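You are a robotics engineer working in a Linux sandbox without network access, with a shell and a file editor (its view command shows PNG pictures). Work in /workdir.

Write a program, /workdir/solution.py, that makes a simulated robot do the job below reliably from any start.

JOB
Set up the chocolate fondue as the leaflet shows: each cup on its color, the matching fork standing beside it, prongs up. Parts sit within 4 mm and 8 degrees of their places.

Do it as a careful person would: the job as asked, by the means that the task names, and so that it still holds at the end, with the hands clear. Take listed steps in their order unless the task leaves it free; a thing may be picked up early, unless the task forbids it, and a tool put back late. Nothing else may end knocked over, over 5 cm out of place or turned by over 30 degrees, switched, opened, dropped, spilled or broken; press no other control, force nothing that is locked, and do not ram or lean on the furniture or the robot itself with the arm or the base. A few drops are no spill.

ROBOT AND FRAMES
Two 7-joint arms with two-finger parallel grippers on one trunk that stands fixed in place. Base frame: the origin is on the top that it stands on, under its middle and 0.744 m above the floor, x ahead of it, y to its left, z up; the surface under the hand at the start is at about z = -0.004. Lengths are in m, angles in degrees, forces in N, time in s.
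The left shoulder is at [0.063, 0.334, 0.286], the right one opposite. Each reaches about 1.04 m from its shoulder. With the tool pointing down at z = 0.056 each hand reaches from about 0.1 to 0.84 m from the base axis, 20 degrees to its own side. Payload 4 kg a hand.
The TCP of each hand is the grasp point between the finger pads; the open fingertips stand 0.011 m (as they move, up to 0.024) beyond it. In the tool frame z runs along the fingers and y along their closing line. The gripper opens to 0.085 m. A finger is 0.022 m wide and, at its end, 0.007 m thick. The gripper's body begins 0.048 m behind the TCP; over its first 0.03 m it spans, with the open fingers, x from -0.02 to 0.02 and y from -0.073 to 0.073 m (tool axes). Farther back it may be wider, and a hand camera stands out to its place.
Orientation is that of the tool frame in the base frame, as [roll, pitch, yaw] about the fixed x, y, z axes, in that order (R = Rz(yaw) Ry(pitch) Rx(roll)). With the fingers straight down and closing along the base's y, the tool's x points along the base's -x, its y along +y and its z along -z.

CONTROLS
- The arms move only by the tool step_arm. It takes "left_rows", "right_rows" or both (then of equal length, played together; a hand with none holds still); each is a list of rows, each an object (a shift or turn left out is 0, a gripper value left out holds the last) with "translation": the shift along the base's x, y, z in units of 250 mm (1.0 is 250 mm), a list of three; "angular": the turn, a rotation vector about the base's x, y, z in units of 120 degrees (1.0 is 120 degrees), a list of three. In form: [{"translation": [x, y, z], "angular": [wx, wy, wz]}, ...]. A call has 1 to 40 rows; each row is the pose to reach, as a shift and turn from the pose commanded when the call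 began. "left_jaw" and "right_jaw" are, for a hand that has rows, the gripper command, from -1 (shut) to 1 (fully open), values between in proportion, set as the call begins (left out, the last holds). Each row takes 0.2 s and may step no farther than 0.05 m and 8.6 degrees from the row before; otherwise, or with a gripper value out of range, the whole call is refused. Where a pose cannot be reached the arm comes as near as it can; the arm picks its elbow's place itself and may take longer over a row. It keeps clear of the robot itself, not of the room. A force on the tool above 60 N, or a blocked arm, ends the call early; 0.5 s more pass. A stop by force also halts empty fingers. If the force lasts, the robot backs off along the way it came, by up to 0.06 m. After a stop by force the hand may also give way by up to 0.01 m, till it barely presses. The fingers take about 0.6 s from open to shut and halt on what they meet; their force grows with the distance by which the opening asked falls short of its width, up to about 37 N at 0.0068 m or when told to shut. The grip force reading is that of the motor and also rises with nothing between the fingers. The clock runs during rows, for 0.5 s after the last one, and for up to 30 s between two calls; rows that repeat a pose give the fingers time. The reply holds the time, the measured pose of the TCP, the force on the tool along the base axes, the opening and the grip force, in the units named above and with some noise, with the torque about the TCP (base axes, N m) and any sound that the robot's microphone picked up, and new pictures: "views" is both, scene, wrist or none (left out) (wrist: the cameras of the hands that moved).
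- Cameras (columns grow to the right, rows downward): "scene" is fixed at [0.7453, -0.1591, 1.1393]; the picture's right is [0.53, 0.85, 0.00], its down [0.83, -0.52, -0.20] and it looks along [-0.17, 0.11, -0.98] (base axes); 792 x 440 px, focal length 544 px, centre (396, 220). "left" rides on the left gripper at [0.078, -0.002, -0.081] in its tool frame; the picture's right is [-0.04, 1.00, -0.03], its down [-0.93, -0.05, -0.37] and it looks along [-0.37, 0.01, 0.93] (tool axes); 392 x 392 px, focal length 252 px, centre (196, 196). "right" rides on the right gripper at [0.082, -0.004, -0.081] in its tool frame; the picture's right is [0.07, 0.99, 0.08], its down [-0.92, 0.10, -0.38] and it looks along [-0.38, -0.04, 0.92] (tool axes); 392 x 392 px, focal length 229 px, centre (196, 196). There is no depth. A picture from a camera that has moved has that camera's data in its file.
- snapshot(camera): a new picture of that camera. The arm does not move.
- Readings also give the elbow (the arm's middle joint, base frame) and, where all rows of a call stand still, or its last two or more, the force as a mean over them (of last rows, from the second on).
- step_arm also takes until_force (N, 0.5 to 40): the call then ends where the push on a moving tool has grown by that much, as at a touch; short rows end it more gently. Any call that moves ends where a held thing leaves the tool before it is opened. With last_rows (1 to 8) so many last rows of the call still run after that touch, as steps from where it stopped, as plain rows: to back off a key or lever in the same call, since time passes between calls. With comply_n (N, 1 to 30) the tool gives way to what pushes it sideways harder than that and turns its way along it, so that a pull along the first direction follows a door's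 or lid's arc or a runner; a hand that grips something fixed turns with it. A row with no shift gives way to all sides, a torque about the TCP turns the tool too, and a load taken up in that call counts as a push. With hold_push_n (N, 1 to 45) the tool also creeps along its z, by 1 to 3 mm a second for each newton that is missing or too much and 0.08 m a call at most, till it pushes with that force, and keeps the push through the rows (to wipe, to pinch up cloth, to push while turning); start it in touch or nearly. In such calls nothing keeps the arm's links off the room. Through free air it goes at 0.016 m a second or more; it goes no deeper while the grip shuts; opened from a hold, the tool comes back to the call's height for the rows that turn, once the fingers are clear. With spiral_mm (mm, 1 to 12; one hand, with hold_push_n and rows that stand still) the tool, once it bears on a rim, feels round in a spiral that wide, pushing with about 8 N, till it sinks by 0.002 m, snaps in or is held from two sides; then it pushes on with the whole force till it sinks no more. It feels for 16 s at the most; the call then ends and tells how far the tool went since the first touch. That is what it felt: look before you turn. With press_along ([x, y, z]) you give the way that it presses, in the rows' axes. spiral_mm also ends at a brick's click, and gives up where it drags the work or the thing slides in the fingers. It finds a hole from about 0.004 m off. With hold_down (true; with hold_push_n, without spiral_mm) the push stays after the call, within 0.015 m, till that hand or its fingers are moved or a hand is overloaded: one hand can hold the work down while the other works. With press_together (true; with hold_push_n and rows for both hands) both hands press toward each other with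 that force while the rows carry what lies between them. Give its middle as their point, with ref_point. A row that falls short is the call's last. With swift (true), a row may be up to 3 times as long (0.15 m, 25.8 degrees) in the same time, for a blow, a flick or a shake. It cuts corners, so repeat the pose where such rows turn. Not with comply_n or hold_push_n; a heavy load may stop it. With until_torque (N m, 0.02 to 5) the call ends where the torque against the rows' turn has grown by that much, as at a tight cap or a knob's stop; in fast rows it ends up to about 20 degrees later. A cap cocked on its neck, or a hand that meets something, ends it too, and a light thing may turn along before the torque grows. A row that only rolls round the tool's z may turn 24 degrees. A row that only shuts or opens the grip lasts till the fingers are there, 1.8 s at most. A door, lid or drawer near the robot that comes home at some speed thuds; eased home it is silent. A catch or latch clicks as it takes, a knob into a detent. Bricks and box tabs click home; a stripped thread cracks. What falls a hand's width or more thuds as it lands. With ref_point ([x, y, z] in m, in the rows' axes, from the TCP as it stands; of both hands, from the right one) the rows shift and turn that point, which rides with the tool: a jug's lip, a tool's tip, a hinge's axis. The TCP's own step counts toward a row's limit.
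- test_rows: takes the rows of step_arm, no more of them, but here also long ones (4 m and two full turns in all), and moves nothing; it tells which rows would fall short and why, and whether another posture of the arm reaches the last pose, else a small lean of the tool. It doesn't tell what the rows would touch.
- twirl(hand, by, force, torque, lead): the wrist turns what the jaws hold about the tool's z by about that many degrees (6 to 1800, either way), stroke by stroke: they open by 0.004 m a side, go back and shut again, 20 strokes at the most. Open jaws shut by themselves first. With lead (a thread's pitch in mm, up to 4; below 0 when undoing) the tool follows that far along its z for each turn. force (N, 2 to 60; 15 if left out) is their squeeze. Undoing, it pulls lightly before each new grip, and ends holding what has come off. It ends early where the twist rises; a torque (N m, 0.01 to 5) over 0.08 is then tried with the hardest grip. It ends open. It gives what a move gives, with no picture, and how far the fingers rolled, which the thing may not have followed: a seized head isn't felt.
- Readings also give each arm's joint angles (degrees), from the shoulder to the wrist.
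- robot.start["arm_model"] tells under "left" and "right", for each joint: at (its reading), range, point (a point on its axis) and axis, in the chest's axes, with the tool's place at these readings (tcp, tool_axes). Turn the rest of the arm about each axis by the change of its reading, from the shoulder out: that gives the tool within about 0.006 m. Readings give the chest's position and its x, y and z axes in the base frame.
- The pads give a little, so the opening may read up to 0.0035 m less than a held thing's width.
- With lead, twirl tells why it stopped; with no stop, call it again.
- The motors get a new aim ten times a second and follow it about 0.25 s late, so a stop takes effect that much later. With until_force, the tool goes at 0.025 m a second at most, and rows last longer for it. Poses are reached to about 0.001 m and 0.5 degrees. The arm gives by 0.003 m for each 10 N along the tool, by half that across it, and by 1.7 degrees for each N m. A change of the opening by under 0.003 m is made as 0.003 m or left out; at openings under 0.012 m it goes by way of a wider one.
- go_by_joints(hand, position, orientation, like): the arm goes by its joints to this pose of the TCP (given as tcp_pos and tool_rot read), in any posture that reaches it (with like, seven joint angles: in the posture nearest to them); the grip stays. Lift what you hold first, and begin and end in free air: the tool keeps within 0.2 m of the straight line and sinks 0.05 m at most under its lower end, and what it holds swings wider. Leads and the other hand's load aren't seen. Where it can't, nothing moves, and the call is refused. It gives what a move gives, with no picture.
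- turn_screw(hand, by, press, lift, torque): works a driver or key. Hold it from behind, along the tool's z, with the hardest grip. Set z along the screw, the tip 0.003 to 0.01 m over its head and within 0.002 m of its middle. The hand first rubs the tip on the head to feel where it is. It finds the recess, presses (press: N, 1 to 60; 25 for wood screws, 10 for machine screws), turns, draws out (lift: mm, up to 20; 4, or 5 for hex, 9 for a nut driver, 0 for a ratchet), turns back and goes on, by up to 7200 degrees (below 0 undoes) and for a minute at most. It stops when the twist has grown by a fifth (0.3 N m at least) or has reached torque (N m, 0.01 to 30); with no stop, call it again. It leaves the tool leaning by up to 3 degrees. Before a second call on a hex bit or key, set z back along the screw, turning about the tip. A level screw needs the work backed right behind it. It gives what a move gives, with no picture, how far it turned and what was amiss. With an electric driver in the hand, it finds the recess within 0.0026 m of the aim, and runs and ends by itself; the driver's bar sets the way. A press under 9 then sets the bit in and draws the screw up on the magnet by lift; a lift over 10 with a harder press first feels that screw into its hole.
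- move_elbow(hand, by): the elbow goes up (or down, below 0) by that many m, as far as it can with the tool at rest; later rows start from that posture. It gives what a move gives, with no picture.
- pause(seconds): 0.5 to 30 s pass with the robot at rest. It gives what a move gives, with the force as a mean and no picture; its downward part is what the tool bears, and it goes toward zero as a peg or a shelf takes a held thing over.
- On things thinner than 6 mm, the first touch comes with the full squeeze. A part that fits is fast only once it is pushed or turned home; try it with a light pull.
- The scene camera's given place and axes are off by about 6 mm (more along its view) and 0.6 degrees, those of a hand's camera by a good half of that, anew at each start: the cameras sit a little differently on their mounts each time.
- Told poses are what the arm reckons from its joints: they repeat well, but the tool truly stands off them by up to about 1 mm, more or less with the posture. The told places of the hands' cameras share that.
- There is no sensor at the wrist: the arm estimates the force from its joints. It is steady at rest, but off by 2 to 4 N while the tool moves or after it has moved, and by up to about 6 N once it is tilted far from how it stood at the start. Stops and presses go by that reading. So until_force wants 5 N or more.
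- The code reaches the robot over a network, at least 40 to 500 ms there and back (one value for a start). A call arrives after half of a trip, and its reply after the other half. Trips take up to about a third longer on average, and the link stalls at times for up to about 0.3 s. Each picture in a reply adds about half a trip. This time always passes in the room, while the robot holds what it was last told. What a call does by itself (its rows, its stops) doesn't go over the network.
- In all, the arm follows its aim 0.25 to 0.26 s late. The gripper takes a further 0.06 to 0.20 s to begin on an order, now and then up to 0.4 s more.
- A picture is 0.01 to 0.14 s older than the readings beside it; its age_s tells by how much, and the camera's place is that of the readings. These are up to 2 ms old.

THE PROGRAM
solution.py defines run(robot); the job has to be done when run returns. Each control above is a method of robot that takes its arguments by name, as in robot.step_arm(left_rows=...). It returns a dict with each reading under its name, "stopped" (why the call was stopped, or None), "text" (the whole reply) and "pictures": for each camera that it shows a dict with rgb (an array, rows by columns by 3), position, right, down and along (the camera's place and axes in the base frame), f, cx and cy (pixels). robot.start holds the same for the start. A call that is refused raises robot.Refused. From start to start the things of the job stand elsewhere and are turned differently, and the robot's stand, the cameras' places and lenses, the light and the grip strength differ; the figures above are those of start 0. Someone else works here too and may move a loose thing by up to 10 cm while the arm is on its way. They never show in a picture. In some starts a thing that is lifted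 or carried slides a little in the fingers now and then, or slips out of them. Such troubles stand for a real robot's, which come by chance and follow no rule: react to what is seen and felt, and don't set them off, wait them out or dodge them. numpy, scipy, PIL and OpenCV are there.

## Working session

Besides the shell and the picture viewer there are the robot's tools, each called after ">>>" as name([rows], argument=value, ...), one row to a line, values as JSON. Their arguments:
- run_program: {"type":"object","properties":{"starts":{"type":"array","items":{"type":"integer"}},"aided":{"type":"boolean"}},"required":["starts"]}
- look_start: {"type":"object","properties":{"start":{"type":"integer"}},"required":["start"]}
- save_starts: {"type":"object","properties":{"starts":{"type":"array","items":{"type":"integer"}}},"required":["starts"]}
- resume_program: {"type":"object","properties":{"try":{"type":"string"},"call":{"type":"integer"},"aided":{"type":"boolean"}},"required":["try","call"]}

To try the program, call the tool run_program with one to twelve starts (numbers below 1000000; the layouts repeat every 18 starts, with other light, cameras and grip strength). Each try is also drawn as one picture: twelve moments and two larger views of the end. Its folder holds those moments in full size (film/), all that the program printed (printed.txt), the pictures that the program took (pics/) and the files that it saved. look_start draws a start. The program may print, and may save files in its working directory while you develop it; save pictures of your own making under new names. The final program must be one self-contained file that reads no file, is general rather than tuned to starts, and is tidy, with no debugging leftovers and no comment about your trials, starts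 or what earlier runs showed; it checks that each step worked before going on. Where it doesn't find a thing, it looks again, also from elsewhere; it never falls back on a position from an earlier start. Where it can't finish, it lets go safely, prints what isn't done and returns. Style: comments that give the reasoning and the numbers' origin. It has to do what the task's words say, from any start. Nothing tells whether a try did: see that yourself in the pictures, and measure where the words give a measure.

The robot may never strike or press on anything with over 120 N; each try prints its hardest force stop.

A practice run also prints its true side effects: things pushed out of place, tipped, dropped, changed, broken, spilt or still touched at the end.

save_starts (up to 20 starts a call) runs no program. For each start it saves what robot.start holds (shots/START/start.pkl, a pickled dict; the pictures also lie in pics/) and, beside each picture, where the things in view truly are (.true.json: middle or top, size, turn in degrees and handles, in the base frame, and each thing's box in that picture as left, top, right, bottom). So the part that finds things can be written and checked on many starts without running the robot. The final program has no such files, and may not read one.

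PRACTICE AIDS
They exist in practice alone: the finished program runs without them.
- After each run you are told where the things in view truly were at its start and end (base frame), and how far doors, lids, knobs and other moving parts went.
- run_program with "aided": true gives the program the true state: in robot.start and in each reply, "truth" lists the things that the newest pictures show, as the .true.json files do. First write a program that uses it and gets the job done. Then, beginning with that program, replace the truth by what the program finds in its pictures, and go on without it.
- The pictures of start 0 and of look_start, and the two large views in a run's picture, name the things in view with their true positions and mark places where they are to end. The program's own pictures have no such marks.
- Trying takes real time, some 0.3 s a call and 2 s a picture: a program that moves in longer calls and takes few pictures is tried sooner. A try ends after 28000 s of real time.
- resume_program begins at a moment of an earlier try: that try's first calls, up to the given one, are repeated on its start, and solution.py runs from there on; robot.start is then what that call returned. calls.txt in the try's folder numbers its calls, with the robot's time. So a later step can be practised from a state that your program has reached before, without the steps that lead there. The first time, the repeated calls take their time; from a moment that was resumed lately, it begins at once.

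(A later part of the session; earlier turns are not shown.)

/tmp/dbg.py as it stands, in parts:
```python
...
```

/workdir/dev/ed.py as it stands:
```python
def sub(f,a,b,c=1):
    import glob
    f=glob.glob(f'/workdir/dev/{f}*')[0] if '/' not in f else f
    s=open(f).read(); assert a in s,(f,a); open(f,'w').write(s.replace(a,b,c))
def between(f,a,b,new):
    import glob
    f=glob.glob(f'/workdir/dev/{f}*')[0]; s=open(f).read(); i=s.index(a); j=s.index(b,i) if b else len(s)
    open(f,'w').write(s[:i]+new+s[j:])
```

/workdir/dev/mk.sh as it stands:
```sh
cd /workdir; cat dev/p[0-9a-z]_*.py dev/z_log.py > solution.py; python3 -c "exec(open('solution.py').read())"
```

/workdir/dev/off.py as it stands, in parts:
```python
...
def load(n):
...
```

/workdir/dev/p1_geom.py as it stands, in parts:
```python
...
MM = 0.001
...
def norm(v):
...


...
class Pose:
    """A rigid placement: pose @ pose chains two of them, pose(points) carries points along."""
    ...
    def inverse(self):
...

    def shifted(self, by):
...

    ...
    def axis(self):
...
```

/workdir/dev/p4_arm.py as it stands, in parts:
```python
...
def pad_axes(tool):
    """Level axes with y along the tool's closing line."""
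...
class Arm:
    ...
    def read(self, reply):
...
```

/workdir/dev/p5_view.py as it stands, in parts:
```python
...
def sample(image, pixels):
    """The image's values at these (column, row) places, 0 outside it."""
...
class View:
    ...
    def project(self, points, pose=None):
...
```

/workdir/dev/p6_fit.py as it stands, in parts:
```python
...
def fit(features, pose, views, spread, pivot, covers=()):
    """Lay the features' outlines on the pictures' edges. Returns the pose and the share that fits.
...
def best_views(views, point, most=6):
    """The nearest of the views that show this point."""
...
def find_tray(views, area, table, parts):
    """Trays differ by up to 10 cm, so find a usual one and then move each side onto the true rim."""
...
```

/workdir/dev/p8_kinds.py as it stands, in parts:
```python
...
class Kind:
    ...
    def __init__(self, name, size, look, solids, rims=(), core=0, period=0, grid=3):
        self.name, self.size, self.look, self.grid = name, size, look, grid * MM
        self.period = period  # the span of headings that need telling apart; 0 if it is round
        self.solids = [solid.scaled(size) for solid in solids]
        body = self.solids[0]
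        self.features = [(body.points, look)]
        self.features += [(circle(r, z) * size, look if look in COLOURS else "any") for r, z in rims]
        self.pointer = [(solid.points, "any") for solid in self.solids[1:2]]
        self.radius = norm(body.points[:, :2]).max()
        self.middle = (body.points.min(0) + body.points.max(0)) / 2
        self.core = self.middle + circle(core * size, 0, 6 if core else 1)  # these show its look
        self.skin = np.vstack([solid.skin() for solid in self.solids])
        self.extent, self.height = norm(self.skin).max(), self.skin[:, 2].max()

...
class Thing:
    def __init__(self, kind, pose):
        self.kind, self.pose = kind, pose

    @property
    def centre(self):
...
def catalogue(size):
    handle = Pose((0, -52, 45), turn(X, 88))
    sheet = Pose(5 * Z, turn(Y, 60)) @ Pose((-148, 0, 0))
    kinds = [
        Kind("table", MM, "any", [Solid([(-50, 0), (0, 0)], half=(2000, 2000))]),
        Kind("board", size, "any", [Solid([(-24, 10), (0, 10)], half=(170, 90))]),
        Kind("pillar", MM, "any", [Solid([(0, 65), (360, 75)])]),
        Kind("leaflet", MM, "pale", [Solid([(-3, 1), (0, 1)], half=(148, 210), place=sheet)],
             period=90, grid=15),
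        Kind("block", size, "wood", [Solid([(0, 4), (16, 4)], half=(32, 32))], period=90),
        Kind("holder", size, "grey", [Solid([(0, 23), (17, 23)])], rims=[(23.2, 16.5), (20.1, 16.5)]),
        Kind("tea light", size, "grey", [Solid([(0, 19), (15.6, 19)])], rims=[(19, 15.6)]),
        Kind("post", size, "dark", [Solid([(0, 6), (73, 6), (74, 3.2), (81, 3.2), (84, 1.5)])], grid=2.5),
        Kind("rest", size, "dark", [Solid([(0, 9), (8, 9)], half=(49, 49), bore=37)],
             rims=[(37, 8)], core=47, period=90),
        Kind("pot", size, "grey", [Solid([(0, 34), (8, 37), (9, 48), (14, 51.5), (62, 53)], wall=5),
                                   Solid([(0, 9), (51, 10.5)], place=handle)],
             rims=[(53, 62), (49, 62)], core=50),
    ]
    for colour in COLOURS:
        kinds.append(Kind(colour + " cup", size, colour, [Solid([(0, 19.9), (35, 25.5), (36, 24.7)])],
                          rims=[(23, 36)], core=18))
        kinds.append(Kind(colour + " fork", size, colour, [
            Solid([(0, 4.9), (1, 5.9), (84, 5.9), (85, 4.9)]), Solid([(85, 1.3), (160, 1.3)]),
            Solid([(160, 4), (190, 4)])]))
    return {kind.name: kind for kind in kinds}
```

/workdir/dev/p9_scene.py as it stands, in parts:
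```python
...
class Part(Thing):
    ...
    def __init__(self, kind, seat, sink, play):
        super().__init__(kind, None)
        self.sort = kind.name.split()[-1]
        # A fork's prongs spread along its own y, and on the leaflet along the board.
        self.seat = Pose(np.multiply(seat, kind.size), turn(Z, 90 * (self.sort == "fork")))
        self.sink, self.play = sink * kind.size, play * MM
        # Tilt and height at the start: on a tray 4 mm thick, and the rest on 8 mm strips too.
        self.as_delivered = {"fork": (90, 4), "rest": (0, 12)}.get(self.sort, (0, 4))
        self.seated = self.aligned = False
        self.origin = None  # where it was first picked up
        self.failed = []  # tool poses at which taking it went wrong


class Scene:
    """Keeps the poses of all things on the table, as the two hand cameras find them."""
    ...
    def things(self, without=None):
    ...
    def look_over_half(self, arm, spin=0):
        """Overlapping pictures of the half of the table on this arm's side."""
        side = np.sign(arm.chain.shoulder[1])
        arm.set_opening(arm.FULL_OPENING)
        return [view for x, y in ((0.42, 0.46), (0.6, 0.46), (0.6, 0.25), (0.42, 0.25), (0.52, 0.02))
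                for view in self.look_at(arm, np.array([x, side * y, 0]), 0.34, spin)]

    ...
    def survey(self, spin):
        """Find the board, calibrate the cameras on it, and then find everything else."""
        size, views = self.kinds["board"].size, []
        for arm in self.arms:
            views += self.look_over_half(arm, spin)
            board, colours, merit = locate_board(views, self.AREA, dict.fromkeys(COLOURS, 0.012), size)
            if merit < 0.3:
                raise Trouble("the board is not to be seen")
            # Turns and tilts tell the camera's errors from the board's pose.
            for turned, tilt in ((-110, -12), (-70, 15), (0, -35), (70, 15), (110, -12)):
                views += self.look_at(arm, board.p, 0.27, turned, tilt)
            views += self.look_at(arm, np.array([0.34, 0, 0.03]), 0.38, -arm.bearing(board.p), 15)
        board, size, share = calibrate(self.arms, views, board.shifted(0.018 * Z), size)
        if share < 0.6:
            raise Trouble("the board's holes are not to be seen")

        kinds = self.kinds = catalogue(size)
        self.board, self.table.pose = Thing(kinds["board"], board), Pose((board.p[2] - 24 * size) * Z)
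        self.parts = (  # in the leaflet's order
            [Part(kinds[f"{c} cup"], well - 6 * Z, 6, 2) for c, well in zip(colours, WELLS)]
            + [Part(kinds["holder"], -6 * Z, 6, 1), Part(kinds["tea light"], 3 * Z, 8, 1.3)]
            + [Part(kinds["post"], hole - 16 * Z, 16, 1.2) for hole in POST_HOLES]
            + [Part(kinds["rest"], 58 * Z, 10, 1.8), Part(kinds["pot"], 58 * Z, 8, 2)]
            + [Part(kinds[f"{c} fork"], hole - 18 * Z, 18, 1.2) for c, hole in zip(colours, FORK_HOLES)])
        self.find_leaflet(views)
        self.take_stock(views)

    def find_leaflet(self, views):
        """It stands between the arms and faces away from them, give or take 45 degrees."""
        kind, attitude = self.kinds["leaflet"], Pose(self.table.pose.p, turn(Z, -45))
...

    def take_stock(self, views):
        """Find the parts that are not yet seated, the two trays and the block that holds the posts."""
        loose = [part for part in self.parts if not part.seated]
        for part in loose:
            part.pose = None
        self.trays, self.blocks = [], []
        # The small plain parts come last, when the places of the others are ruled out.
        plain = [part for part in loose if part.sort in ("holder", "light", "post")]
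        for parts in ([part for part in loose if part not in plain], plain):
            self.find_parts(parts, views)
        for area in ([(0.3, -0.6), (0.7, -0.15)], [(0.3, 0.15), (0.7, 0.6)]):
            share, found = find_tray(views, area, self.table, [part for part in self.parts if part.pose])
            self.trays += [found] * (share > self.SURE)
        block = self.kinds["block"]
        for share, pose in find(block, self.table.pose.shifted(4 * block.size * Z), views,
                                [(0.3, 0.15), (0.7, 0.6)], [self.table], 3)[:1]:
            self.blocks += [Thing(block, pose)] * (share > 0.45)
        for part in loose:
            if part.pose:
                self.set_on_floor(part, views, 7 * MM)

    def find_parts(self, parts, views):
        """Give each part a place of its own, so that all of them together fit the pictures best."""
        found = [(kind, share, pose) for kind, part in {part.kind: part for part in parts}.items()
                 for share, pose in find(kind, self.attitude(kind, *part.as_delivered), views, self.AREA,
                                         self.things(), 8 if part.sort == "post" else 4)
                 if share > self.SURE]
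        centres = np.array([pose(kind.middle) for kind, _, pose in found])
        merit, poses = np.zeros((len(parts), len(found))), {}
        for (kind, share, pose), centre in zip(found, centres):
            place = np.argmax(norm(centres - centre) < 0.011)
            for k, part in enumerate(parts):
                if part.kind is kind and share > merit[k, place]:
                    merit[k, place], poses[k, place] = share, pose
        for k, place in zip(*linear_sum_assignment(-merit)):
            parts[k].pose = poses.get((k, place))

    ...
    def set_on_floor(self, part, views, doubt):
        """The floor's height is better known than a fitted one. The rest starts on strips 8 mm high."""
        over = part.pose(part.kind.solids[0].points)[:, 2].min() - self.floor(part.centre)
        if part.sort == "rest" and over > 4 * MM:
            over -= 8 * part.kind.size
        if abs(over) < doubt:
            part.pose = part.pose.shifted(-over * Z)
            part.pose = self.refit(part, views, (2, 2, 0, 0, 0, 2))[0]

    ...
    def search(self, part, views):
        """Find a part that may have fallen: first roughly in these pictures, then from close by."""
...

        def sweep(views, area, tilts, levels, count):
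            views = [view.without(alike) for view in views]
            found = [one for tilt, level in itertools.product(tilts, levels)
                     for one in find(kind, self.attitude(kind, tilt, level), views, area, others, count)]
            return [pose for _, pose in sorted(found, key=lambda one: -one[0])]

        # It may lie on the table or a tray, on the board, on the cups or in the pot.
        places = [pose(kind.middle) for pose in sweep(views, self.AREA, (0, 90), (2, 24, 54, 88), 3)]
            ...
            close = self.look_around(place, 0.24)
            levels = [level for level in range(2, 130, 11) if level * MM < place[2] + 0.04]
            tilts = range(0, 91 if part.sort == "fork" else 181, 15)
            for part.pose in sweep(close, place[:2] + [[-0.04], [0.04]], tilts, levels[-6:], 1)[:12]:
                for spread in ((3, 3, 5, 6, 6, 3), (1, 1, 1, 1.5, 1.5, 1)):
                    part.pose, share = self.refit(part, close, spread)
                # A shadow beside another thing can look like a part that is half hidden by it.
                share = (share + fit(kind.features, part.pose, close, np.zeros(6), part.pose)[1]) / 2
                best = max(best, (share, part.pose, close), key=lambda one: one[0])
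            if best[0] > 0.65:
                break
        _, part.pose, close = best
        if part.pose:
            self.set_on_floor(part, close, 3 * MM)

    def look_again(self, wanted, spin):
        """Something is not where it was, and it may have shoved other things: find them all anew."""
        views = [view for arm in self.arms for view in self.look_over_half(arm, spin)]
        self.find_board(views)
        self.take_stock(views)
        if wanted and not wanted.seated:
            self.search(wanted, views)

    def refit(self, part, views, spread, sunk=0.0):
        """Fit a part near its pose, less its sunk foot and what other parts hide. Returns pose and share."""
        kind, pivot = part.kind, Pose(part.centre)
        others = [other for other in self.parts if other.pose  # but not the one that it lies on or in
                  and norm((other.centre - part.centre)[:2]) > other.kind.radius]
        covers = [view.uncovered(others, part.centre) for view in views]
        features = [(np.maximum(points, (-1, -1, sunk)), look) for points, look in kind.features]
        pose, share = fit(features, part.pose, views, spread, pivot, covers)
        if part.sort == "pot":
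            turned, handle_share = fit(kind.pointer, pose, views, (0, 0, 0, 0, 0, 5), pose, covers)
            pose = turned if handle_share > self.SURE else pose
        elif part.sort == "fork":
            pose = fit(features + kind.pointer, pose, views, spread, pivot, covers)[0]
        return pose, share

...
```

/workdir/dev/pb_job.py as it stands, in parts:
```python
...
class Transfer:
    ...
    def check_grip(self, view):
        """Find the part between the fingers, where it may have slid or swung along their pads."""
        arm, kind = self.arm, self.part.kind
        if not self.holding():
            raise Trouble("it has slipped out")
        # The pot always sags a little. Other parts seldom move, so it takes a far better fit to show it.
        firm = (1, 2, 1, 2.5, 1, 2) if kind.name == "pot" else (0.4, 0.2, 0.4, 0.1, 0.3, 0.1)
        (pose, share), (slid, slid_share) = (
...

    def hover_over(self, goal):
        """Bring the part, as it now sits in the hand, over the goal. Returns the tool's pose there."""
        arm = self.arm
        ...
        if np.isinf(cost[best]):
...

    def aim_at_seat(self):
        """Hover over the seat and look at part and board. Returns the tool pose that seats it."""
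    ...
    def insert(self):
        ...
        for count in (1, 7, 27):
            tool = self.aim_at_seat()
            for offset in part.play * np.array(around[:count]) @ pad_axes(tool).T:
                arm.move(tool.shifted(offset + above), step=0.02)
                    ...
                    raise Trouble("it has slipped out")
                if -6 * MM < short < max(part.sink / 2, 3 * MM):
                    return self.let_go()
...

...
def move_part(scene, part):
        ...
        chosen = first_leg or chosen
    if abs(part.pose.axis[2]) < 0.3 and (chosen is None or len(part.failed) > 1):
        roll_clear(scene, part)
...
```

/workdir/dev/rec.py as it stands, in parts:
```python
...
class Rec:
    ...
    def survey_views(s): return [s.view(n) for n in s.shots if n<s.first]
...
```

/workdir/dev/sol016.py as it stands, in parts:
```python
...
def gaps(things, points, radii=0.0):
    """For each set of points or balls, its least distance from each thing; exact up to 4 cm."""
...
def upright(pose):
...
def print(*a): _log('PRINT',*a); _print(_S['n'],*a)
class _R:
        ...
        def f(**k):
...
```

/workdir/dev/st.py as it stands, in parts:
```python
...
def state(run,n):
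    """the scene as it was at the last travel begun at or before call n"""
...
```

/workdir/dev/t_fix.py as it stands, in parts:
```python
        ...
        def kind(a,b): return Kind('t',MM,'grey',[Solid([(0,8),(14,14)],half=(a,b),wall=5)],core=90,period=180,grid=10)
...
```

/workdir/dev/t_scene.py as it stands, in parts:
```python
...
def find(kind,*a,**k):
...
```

View /tmp/m.png

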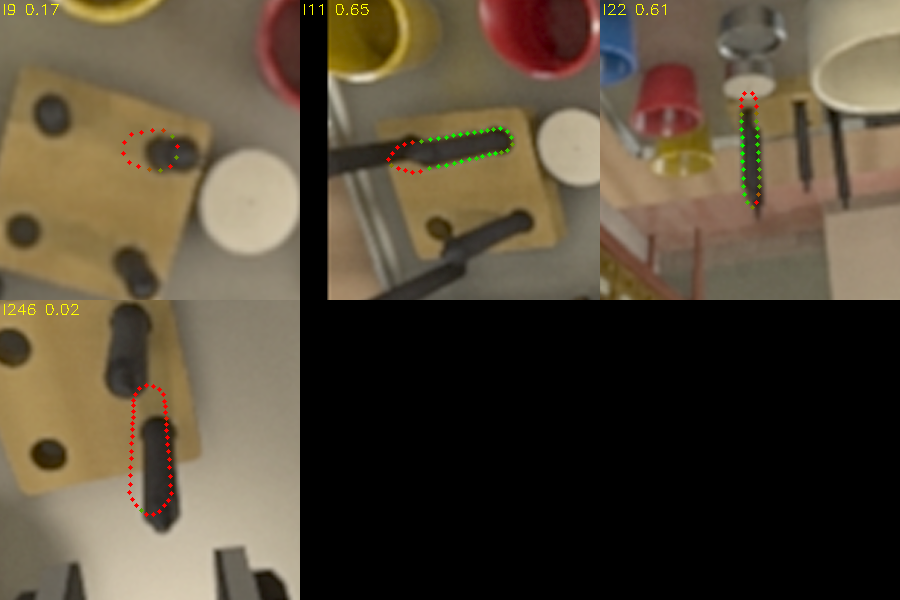

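```bash
cd /workdir && python3 - <<'E'
exec(open('dev/ed.py').read())
sub('p9','''        features = [(np.maximum(points, (-1, -1, sunk)), look)''','''        for block in self.blocks:
            if upright(part.pose) and gaps([block], part.pose(5 * MM * Z)[None]) < 0:
                sunk = block.kind.height
        features = [(np.maximum(points, (-1, -1, sunk)), look)''')
sub('p9','''            part.pose = self.refit(part, views, (2, 2, 0, 0, 0, 2))[0]''','''            part.pose = self.refit(part, views, (3, 3, 0, 0, 0, 2))[0]''')
sub('p9','''        return [view for x, y in ((0.42, 0.46), (0.6, 0.46), (0.6, 0.25), (0.42, 0.25), (0.52, 0.02))
                for view in''','''        stations = (0.42, 0.46), (0.6, 0.46), (0.6, 0.26), (0.42, 0.26), (0.44, 0.07), (0.62, 0.07)
        return [view for x, y in stations
                for view in''')
sub('p9','''        self.find_leaflet(views)
        self.take_stock(views)
''','''        self.find_leaflet(views)
        self.take_stock(views)
''')
sub('p9','''        for part in loose:
            if part.pose:
                self.set_on_floor(part, views, 7 * MM)
''','''        for part in loose:
            if part.pose:
                self.set_on_floor(part, views, 7 * MM)
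        # A part that has been overlooked may be in the hand's way, long before its turn comes.
        for part in sorted(loose, key=lambda part: part is not doubted):
            if part is doubted or part.pose is None:
                self.search(part, views)
''')
sub('p9','def take_stock(self, views):','def take_stock(self, views, doubted=None):')
sub('p9','''        self.take_stock(views)
        if wanted and not wanted.seated:
            self.search(wanted, views)
''','''        self.take_stock(views, doubted)
''')
sub('p9','def look_again(self, wanted, spin):','def look_again(self, doubted, spin):')
sub('p9','''        def sweep(views, area, tilts, levels, count):''','''        def borne(pose, slack):
            """Whether it would neither float nor stick in something."""
            return abs(gaps(self.things(without=part), pose(kind.skin)).min()) < slack

        def sweep(views, area, tilts, levels, count):''')
sub('p9','''key=lambda one: -one[0])]

        # It may lie''','''key=lambda one: -one[0]) if borne(pose, 0.02)]

        # It may lie''')
sub('p9','''                best = max(best, (share, part.pose, close), key=lambda one: one[0])''','''                if share > best[0] and borne(part.pose, 0.01):
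                    best = share, part.pose, close''')
sub('p8','core=47, period=90)','core=47, period=90, grid=4)')
sub('p8','core=50)','core=50, grid=5)')
between('pb','        # The pot always sags','    def hover_over','''        # The pot always sags a little. Other parts seldom move, so it takes a better fit to show that
        # they slid down, and a far better one for other ways, which one picture can't well tell apart.
        firm = (1, 2, 1, 2.5, 1, 2) if kind.name == "pot" else (0.4, 0.2, 0.4, 0.1, 0.3, 0.1)
        found = []
        for moved, doubt in ((0, 0), ((0, 0, 5, 0, 0, 0), 0.05), ((5, 0, 5, 0, 6, 0), 0.3)):
            pose, share = fit(kind.features + kind.pointer, arm.pose @ arm.load.pose, [view],
                              np.maximum(firm, moved), Pose(arm.pose.p, pad_axes(arm.pose)))
            found.append((share - doubt, pose))
        arm.load.pose = arm.pose.inverse() @ max(found, key=lambda one: one[0])[1]

''')
sub('pb','''            tool = self.aim_at_seat()
''','''            tool, edge = self.aim_at_seat(), part.sink
''')
sub('pb','''                if -6 * MM < short < max(part.sink / 2, 3 * MM):''','''                edge = max(edge, short)  # if it has slid down unseen, it meets the edge sooner too
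                if -6 * MM < short < min(edge - part.sink / 2, 9 * MM):''')
sub('pb','''    if abs(part.pose.axis[2]) < 0.3 and (chosen is None or len(part.failed) > 1):''','''    lying_rod = part.sort in ("post", "fork") and abs(part.pose.axis[2]) < 0.3
    if lying_rod and (chosen is None or len(part.failed) > 1):''')
E
cat dev/t_scene.py
```

```text
exec(open('dev/rec.py').read())
def mkscene(n):
    if '_' in n:
        r=Rec(n); arms=r.arms; V=r.survey_views(); T=[t for v in V for t in v.truth or []]
    else:
        fake,V,T=load(int(n)); st=pickle.load(open('shots/0/start.pkl','rb'))
        arms=[Arm(NS(start=st),s) for s in('left','right')]
        for v in V: v.arm=arms[v.arm.side=='right']
    sc=Scene(arms); sc.look_at=lambda *a,**k:[]; sc.look_over_half=lambda arm,spin=0:[v for v in V if v.arm is arm]
    return sc,V,T
_find=find; LOG=[]
def find(kind,*a,**k):
    F=_find(kind,*a,**k); LOG.append(kind.name[:3]+kind.name.split()[-1][0]+' '+'/'.join('%.2f'%f[0] for f in (F or [[0]])[:6 if kind.name=='post' else 2])); return F
if __name__=='__main__':
  for n in sys.argv[1:]:
    sc,V,T=mkscene(n); t=time.time(); LOG.clear(); sc.survey(0); bad=[]
    for p in sc.parts:
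        k=p.kind; name=k.name
        if p.pose is None: bad.append(name+' MISSING'); continue
        tt=[x for x in T if name.split()[0] in x['name'].split() and name.split()[-1]==x['name'].split()[-1]]
        c=p.pose((0,-25*k.size*(name=='pot'),k.height/2))
        if tt:
            e=min((c-x['centre'] for x in tt),key=norm)*1000
            if norm(e)>2.3: bad.append(f'{name} {e.round(1)}')
    print(n,'%.0fs'%(time.time()-t),len(sc.trays),len(sc.blocks),len(sc.leaflets),bad,' '.join(l for l in LOG if l[:4] in ('holh','teal','posp','blob') or (l[:3]!='tra' and float(l.split()[-1][:4])<.5)))
    pickle.dump((sc.kinds['board'].size,[(f.kind.name,f.kind.solids[0].half[:2],f.pose.p,f.pose.R) for f in sc.things() if not isinstance(f,Part)],[(p.kind.name,p.pose and (p.pose.p,p.pose.R),p.seat.p,p.sink,p.play) for p in sc.parts]),open(f'dev/scene{n}.pkl','wb'))
```

```bash
cd /workdir && sed -i 's/borne(part.pose, 0.01)/borne(part.pose, 0.014)/' dev/p9_scene.py
export OMP_NUM_THREADS=1; (python3 dev/t_scene.py 016_44 016_45 016_46 016_47 016_48 016_49 015_37 015_38 015_39 015_40 > /tmp/a.txt 2>&1 &  python3 dev/t_scene.py 020_58 020_60 021_52 021_62 021_63 021_66 015_42 015_43 91 92 > /tmp/b.txt 2>&1; wait); cat /tmp/a.txt /tmp/b.txt | cut -c1-190; python3 -c "
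import pickle
for n in ('021_52','021_62'): print([(p[0],p[1][0].round(4).tolist()) for p in pickle.load(open(f'dev/scene{n}.pkl','rb'))[2] if p[0] in ('post','pot')])"
```

```text
016_44 43s 2 1 1 [] holh 0.70/0.43 teal 0.83/0.67 posp 0.82/0.76/0.72/0.70/0.46/0.45 blob 0.60/0.31
016_45 43s 2 1 1 [] holh 0.65/0.49 teal 0.84/0.66 posp 0.77/0.72/0.68/0.65/0.31/0.17 blob 0.58/0.34
016_46 58s 2 1 1 [] holh 0.63/0.47 teal 0.77/0.59 posp 0.62/0.61/0.58/0.58/0.24/0.14 blob 0.53/0.34
016_47 42s 2 1 1 [] holh 0.69/0.40 teal 0.74/0.64 posp 0.80/0.75/0.65/0.65/0.32/0.23 blob 0.60/0.36
016_48 60s 2 1 1 [] holh 0.68/0.45 teal 0.85/0.64 posp 0.71/0.71/0.66/0.62/0.44/0.24 blob 0.63/0.32
016_49 46s 2 1 1 [] holh 0.64/0.48 teal 0.77/0.63 posp 0.74/0.70/0.65/0.64/0.31/0.23 blob 0.59/0.37
015_37 43s 2 1 1 ['red cup [-1.6  1.7  0.1]', 'yellow cup [-1.8  1.9  0.1]', 'holder [-1.9  1.3  0.5]', 'red fork [-1.2  2.2 -0.3]'] holh 0.60/0.49 teal 0.82/0.59 posp 0.70/0.59/0.58/0.56/0.
015_38 40s 2 1 1 [] holh 0.69/0.53 teal 0.85/0.68 posp 0.72/0.71/0.69/0.63/0.48/0.20 blob 0.69/0.39
015_39 38s 2 1 1 [] holh 0.70/0.54 teal 0.86/0.69 posp 0.75/0.75/0.69/0.69/0.38/0.24 blob 0.64/0.42
015_40 48s 2 1 1 [] yelf 0.42/0.30 holh 0.65/0.52 teal 0.83/0.59 posp 0.72/0.67/0.65/0.63/0.47/0.43 blob 0.67/0.41
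020_58 44s 2 1 1 [] holh 0.56/0.52 teal 0.81/0.55 posp 0.72/0.67/0.61/0.59/0.54/0.43 blob 0.69/0.44
020_60 42s 2 1 1 [] holh 0.71/0.40 teal 0.72/0.60 posp 0.80/0.80/0.80/0.68/0.49/0.26 blob 0.65/0.46
021_52 40s 2 1 1 [] orac 0.48 holh 0.61/0.45 teal 0.81/0.64 posp 0.82/0.61/0.57/0.53/0.47/0.45 blob 0.60/0.41
021_62 43s 2 1 1 [] bluf 0.49/0.38 holh 0.67/0.41 teal 0.83/0.58 posp 0.71/0.60/0.59/0.56/0.55/0.39 blob 0.73/0.49
021_63 59s 2 1 1 [] holh 0.55/0.50 teal 0.83/0.57 posp 0.74/0.71/0.67/0.60/0.31/0.20 blob 0.65/0.35
021_66 53s 2 1 1 [] holh 0.63/0.43 teal 0.84/0.60 posp 0.75/0.74/0.65/0.64/0.29/0.27 blob 0.64/0.32
015_42 43s 2 1 1 ['orange cup [-0.3 -2.3 -0.3]'] holh 0.62/0.42 teal 0.72/0.54 posp 0.79/0.76/0.67/0.60/0.58/0.20 blob 0.71/0.49
015_43 60s 2 1 1 [] holh 0.70/0.56 teal 0.85/0.63 posp 0.78/0.72/0.72/0.69/0.37/0.22 blob 0.62/0.42
91 39s 2 1 1 ['post [1.1 6.5 0.4]'] resr 0.46/0.23 holh 0.62/0.53 teal 0.82/0.66 posp 0.71/0.52/0.49/0.36/0.24/0.23 blob 0.62/0.41
92 42s 2 1 1 [] holh 0.68/0.44 teal 0.78/0.53 posp 0.65/0.62/0.50/0.50/0.19/0.14 blob 0.66/0.39
[('post', [0.5488, 0.4777, -0.0025]), ('post', [0.5675, 0.428, -0.0025]), ('post', [0.6126, 0.4625, -0.0025]), ('post', [0.6078, 0.4306, -0.0025]), ('pot', [0.4874, 0.318, -0.0025])]
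[('post', [0.5184, 0.2518, 0.0003]), ('post', [0.551, 0.305, 0.0003]), ('post', [0.5772, 0.2557, 0.0003]), ('post', [0.5886, 0.2935, 0.0003]), ('pot', [0.4519, 0.1877, 0.0003])]
```

```bash
cd /workdir && cat > /tmp/t.py <<'E'
exec(open('dev/st.py').read())
sc,arm,_=state('021_52',70); r=sc.rec; V=r.survey_views()
p=[p for p in sc.parts if p.sort=='post' and norm(p.centre[:2]-(.608,.43))<.01][0]; print(p.centre, gaps(sc.blocks,p.pose(5*MM*Z)[None]))
p0=p.pose
for dy in (0,-2,-4,-6,-8,-10):
    p.pose=p0.shifted(dy*MM*Y); q,s=sc.refit(p,V,(1,1,0,0,0,0)); print(dy,q.p.round(4),round(s,2),[(v.n,round(sc.refit(p,[v],(.3,.3,0,0,0,0))[1],2)) for v in V if sample(v.free,v.project(p.pose(p.kind.skin))).any()])
p.pose=p0; print(sc.refit(p,V,(3,3,0,0,0,2))[0].p)
E
OMP_NUM_THREADS=1 python3 /tmp/t.py; grep -n "sunk" dev/p9_scene.py
```

```text
[0.60774812 0.43016458 0.03796778] [-0.0035411]
0 [ 0.6078  0.4299 -0.0025] 0.52 [(9, 0.16), (11, 0.54), (22, 0.65)]
-2 [ 0.6076  0.428  -0.0025] 0.53 [(9, 0.22), (11, 0.53), (13, 0.0), (22, 0.64)]
-4 [ 0.6076  0.4241 -0.0025] 0.64 [(7, 0.0), (9, 0.4), (11, 0.6), (13, 0.0), (22, 0.58)]
-6 [ 0.6076  0.4235 -0.0025] 0.67 [(7, 0.0), (9, 0.6), (11, 0.68), (13, 0.0), (22, 0.48)]
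-8 [ 0.6076  0.4231 -0.0025] 0.66 [(7, 0.0), (9, 0.56), (11, 0.71), (13, 0.0), (22, 0.45)]
-10 [ 0.6075  0.4224 -0.0025] 0.64 [(7, 0.0), (9, 0.3), (11, 0.69), (13, 0.0), (22, 0.45)]
[ 0.60782772  0.43051682 -0.00247665]
234:    def refit(self, part, views, spread, sunk=0.0):
235:        """Fit a part near its pose, less its sunk foot and what other parts hide. Returns pose and share."""
242:                sunk = block.kind.height
243:        features = [(np.maximum(points, (-1, -1, sunk)), look) for points, look in kind.features]
```

```bash
cd /workdir && python3 - <<'E'
exec(open('dev/ed.py').read())
sub('p8','''        self.period = period ''','''        self.sort = name.split()[-1]
        self.period = period ''')
sub('p8','''        self.kind, self.pose = kind, pose
''','''        self.kind, self.pose, self.sort = kind, pose, kind.sort
''')
sub('p9','''        self.sort = kind.name.split()[-1]
''','')
between('p9','    def take_stock(','        centres = np.array(','''    def take_stock(self, views, doubted=None):
        """Find the parts that are not yet seated, the two trays and the block that holds the posts."""
        loose, block = [part for part in self.parts if not part.seated], self.kinds["block"]
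        for part in loose:
            part.pose = None
        right, left = [(0.3, -0.6), (0.7, -0.15)], [(0.3, 0.15), (0.7, 0.6)]
        found = find(block, self.attitude(block, 0, 4), views, left, [self.table], 3)
        self.trays, self.blocks = [], [Thing(block, pose) for share, pose in found[:1] if share > 0.45]
        # The small plain parts come last, when the places of the others are ruled out.
        plain = [part for part in loose if part.sort in ("holder", "light", "post")]
        for parts in ([part for part in loose if part not in plain], plain):
            self.find_parts(parts, views)
        for area in (right, left):
            share, found = find_tray(views, area, self.table, [part for part in self.parts if part.pose])
            self.trays += [found] * (share > self.SURE)
        for part in loose:
            if part.pose:
                self.set_on_floor(part, views, 7 * MM)
        # A part that has been overlooked may be in the hand's way, long before its turn comes.
        for part in sorted(loose, key=lambda part: part is not doubted):
            if part is doubted or part.pose is None:
                self.search(part, views)

    def sightings(self, part, views):
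        """Where such a part may stand or lie as it was delivered, as (share that fits, pose)."""
        kind, attitude = part.kind, self.attitude(part.kind, *part.as_delivered)
        found = find(kind, attitude, views, self.AREA, self.things(), 8 if part.sort == "post" else 4)
        if part.sort == "post":  # the block hides its foot, and has its holes 21 mm from the middle
            for block, x, y in itertools.product(self.blocks, (-21, 21), (-21, 21)):
                post = Thing(kind, block.pose @ Pose(np.array([x, y, 0]) * kind.size))
                found.append(self.refit(post, best_views(views, post.centre), (1.5, 1.5, 2, 0, 0, 0))[::-1])
        return found

    def find_parts(self, parts, views):
        """Give each part a place of its own, so that all of them together fit the pictures best."""
        found = [(kind, share, pose) for kind, part in {part.kind: part for part in parts}.items()
                 for share, pose in self.sightings(part, views) if share > self.SURE]
''')
sub('/workdir/dev/t_scene.py',"if __name__","""_sg=Scene.sightings
def sg(s,p,v):
    F=_sg(s,p,v)
    if p.sort=='post': LOG.append('posp B '+'/'.join('%.2f'%f[0] for f in F[-4:]))
    return F
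Scene.sightings=sg
if __name__""")
E
export OMP_NUM_THREADS=1; (python3 dev/t_scene.py 016_44 016_46 016_48 015_37 015_38 015_40 94 96 100 101 > /tmp/a.txt 2>&1 &  python3 dev/t_scene.py 020_58 020_60 021_52 021_62 021_63 021_65 015_42 91 92 102 > /tmp/b.txt 2>&1; wait); cat /tmp/a.txt /tmp/b.txt | sed 's/holh.*teal [0-9./]*//' | cut -c1-220; python3 -c "
import pickle
for n in ('021_52','021_62'): print([(p[0],p[1][0].round(4).tolist()) for p in pickle.load(open(f'dev/scene{n}.pkl','rb'))[2] if p[0] in ('post',)])"
```

```text
016_44 43s 2 1 1 [] blob 0.60/0.31  posp 0.82/0.46/0.45/0.28/0.26/0.24 posp B 0.85/0.19/0.83/0.89
016_46 82s 2 1 1 [] blob 0.53/0.34  posp 0.25/0.15/0.14/0.14/0.13/0.12 posp B 0.70/0.79/0.75/0.78
016_48 64s 2 1 1 [] blob 0.63/0.32  posp 0.71/0.44/0.29/0.25/0.24/0.18 posp B 0.79/0.24/0.81/0.89
015_37 44s 2 1 1 ['red cup [-1.6  1.7  0.1]', 'yellow cup [-1.8  1.9  0.1]', 'holder [-1.9  1.3  0.5]', 'red fork [-1.2  2.2 -0.3]'] blob 0.66/0.28  posp 0.70/0.38/0.32/0.23/0.21/0.19 posp B 0.72/0.09/0.70/0.67
015_38 41s 2 1 1 [] blob 0.69/0.39  posp 0.72/0.69/0.39/0.27/0.23/0.20 posp B 0.80/0.09/0.82/0.18
015_40 44s 2 1 1 [] blob 0.67/0.41 yelf 0.42/0.30  posp 0.33/0.32/0.25/0.17/0.15/0.14 posp B 0.82/0.82/0.84/0.85
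94 38s 2 1 2 ['orange cup [ 2.3 -2.3 -0.5]', 'green cup [ 2.6 -2.1 -0.5]', 'orange fork [ 1.8 -1.6  0.3]', 'yellow fork [ 1.1 -2.3  0.3]'] leal 0.16/0.06 blob 0.63/0.39 orac 0.48/0.26 purc 0.48/0.12  posp 0.46/0.35/0.31/
96 48s 2 1 2 [] leal 0.37/0.36 blob 0.67/0.39  posp 0.83/0.78/0.68/0.34/0.30/0.22 posp B 0.15/0.09/0.83/0.06
100 51s 2 1 1 ['orange fork [-0.7  2.5 -0.5]'] blob 0.56/0.33  posp 0.22/0.17/0.15/0.15/0.14/0.14 posp B 0.70/0.81/0.79/0.81
101 44s 2 1 1 [] blob 0.63/0.40  posp 0.81/0.73/0.32/0.27/0.27/0.19 posp B 0.16/0.13/0.82/0.79
020_58 52s 2 1 1 [] blob 0.69/0.44  posp 0.47/0.41/0.40/0.30/0.30/0.25 posp B 0.81/0.78/0.82/0.72
020_60 57s 2 1 1 [] blob 0.65/0.46  posp 0.80/0.80/0.80/0.49/0.25/0.24 posp B 0.18/0.11/0.84/0.07
021_52 63s 2 1 1 [] blob 0.60/0.41 orac 0.48  posp 0.82/0.44/0.42/0.41/0.17/0.17 posp B 0.66/0.77/0.67/0.22
021_62 42s 2 1 1 [] blob 0.73/0.49 bluf 0.49/0.38  posp 0.71/0.60/0.33/0.21/0.15/0.14 posp B 0.71/0.12/0.68/0.72
021_63 43s 2 1 1 [] blob 0.65/0.35  posp 0.71/0.27/0.27/0.23/0.20/0.19 posp B 0.11/0.86/0.77/0.79
021_65 50s 2 1 1 [] blob 0.65/0.35  posp 0.79/0.71/0.32/0.29/0.17/0.17 posp B 0.15/0.13/0.79/0.74
015_42 46s 2 1 1 ['orange cup [-0.3 -2.3 -0.3]'] blob 0.71/0.49  posp 0.79/0.76/0.67/0.60/0.20/0.14 posp B 0.11/0.10/0.72/0.03
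91 46s 2 1 1 [] blob 0.62/0.41 resr 0.46/0.23  posp 0.71/0.36/0.27/0.24/0.23/0.16 posp B 0.69/0.06/0.64/0.64
92 46s 2 1 1 [] blob 0.66/0.39  posp 0.65/0.62/0.24/0.19/0.14/0.13 posp B 0.03/0.07/0.65/0.61
102 45s 2 1 1 [] blob 0.58/0.32  posp 0.71/0.43/0.20/0.19/0.19/0.15 posp B 0.76/0.07/0.78/0.86
[('post', [0.5674, 0.4279, -0.0025]), ('post', [0.6126, 0.4625, -0.0025]), ('post', [0.5488, 0.4777, -0.0025]), ('post', [0.6075, 0.4233, -0.0025])]
[('post', [0.551, 0.305, 0.0003]), ('post', [0.5184, 0.2518, 0.0003]), ('post', [0.5772, 0.2557, 0.0003]), ('post', [0.5886, 0.2935, 0.0003])]
```

```bash
cd /workdir; sh dev/mk.sh; OMP_NUM_THREADS=1 python3 -c "import solution"; OMP_NUM_THREADS=1 timeout 500 python3 dev/t_dry.py 016_49 2>&1 | tail -5
```

```text
016_49 [ 0.49 -0.05] 105 20s bluf inf r10 6 r45 h24|oraf 9 r40 h15|purf 7 l10 h32|yelf 10 r10 h30|gref inf r0 7 r45 h25|redf 9 r10 h12
```

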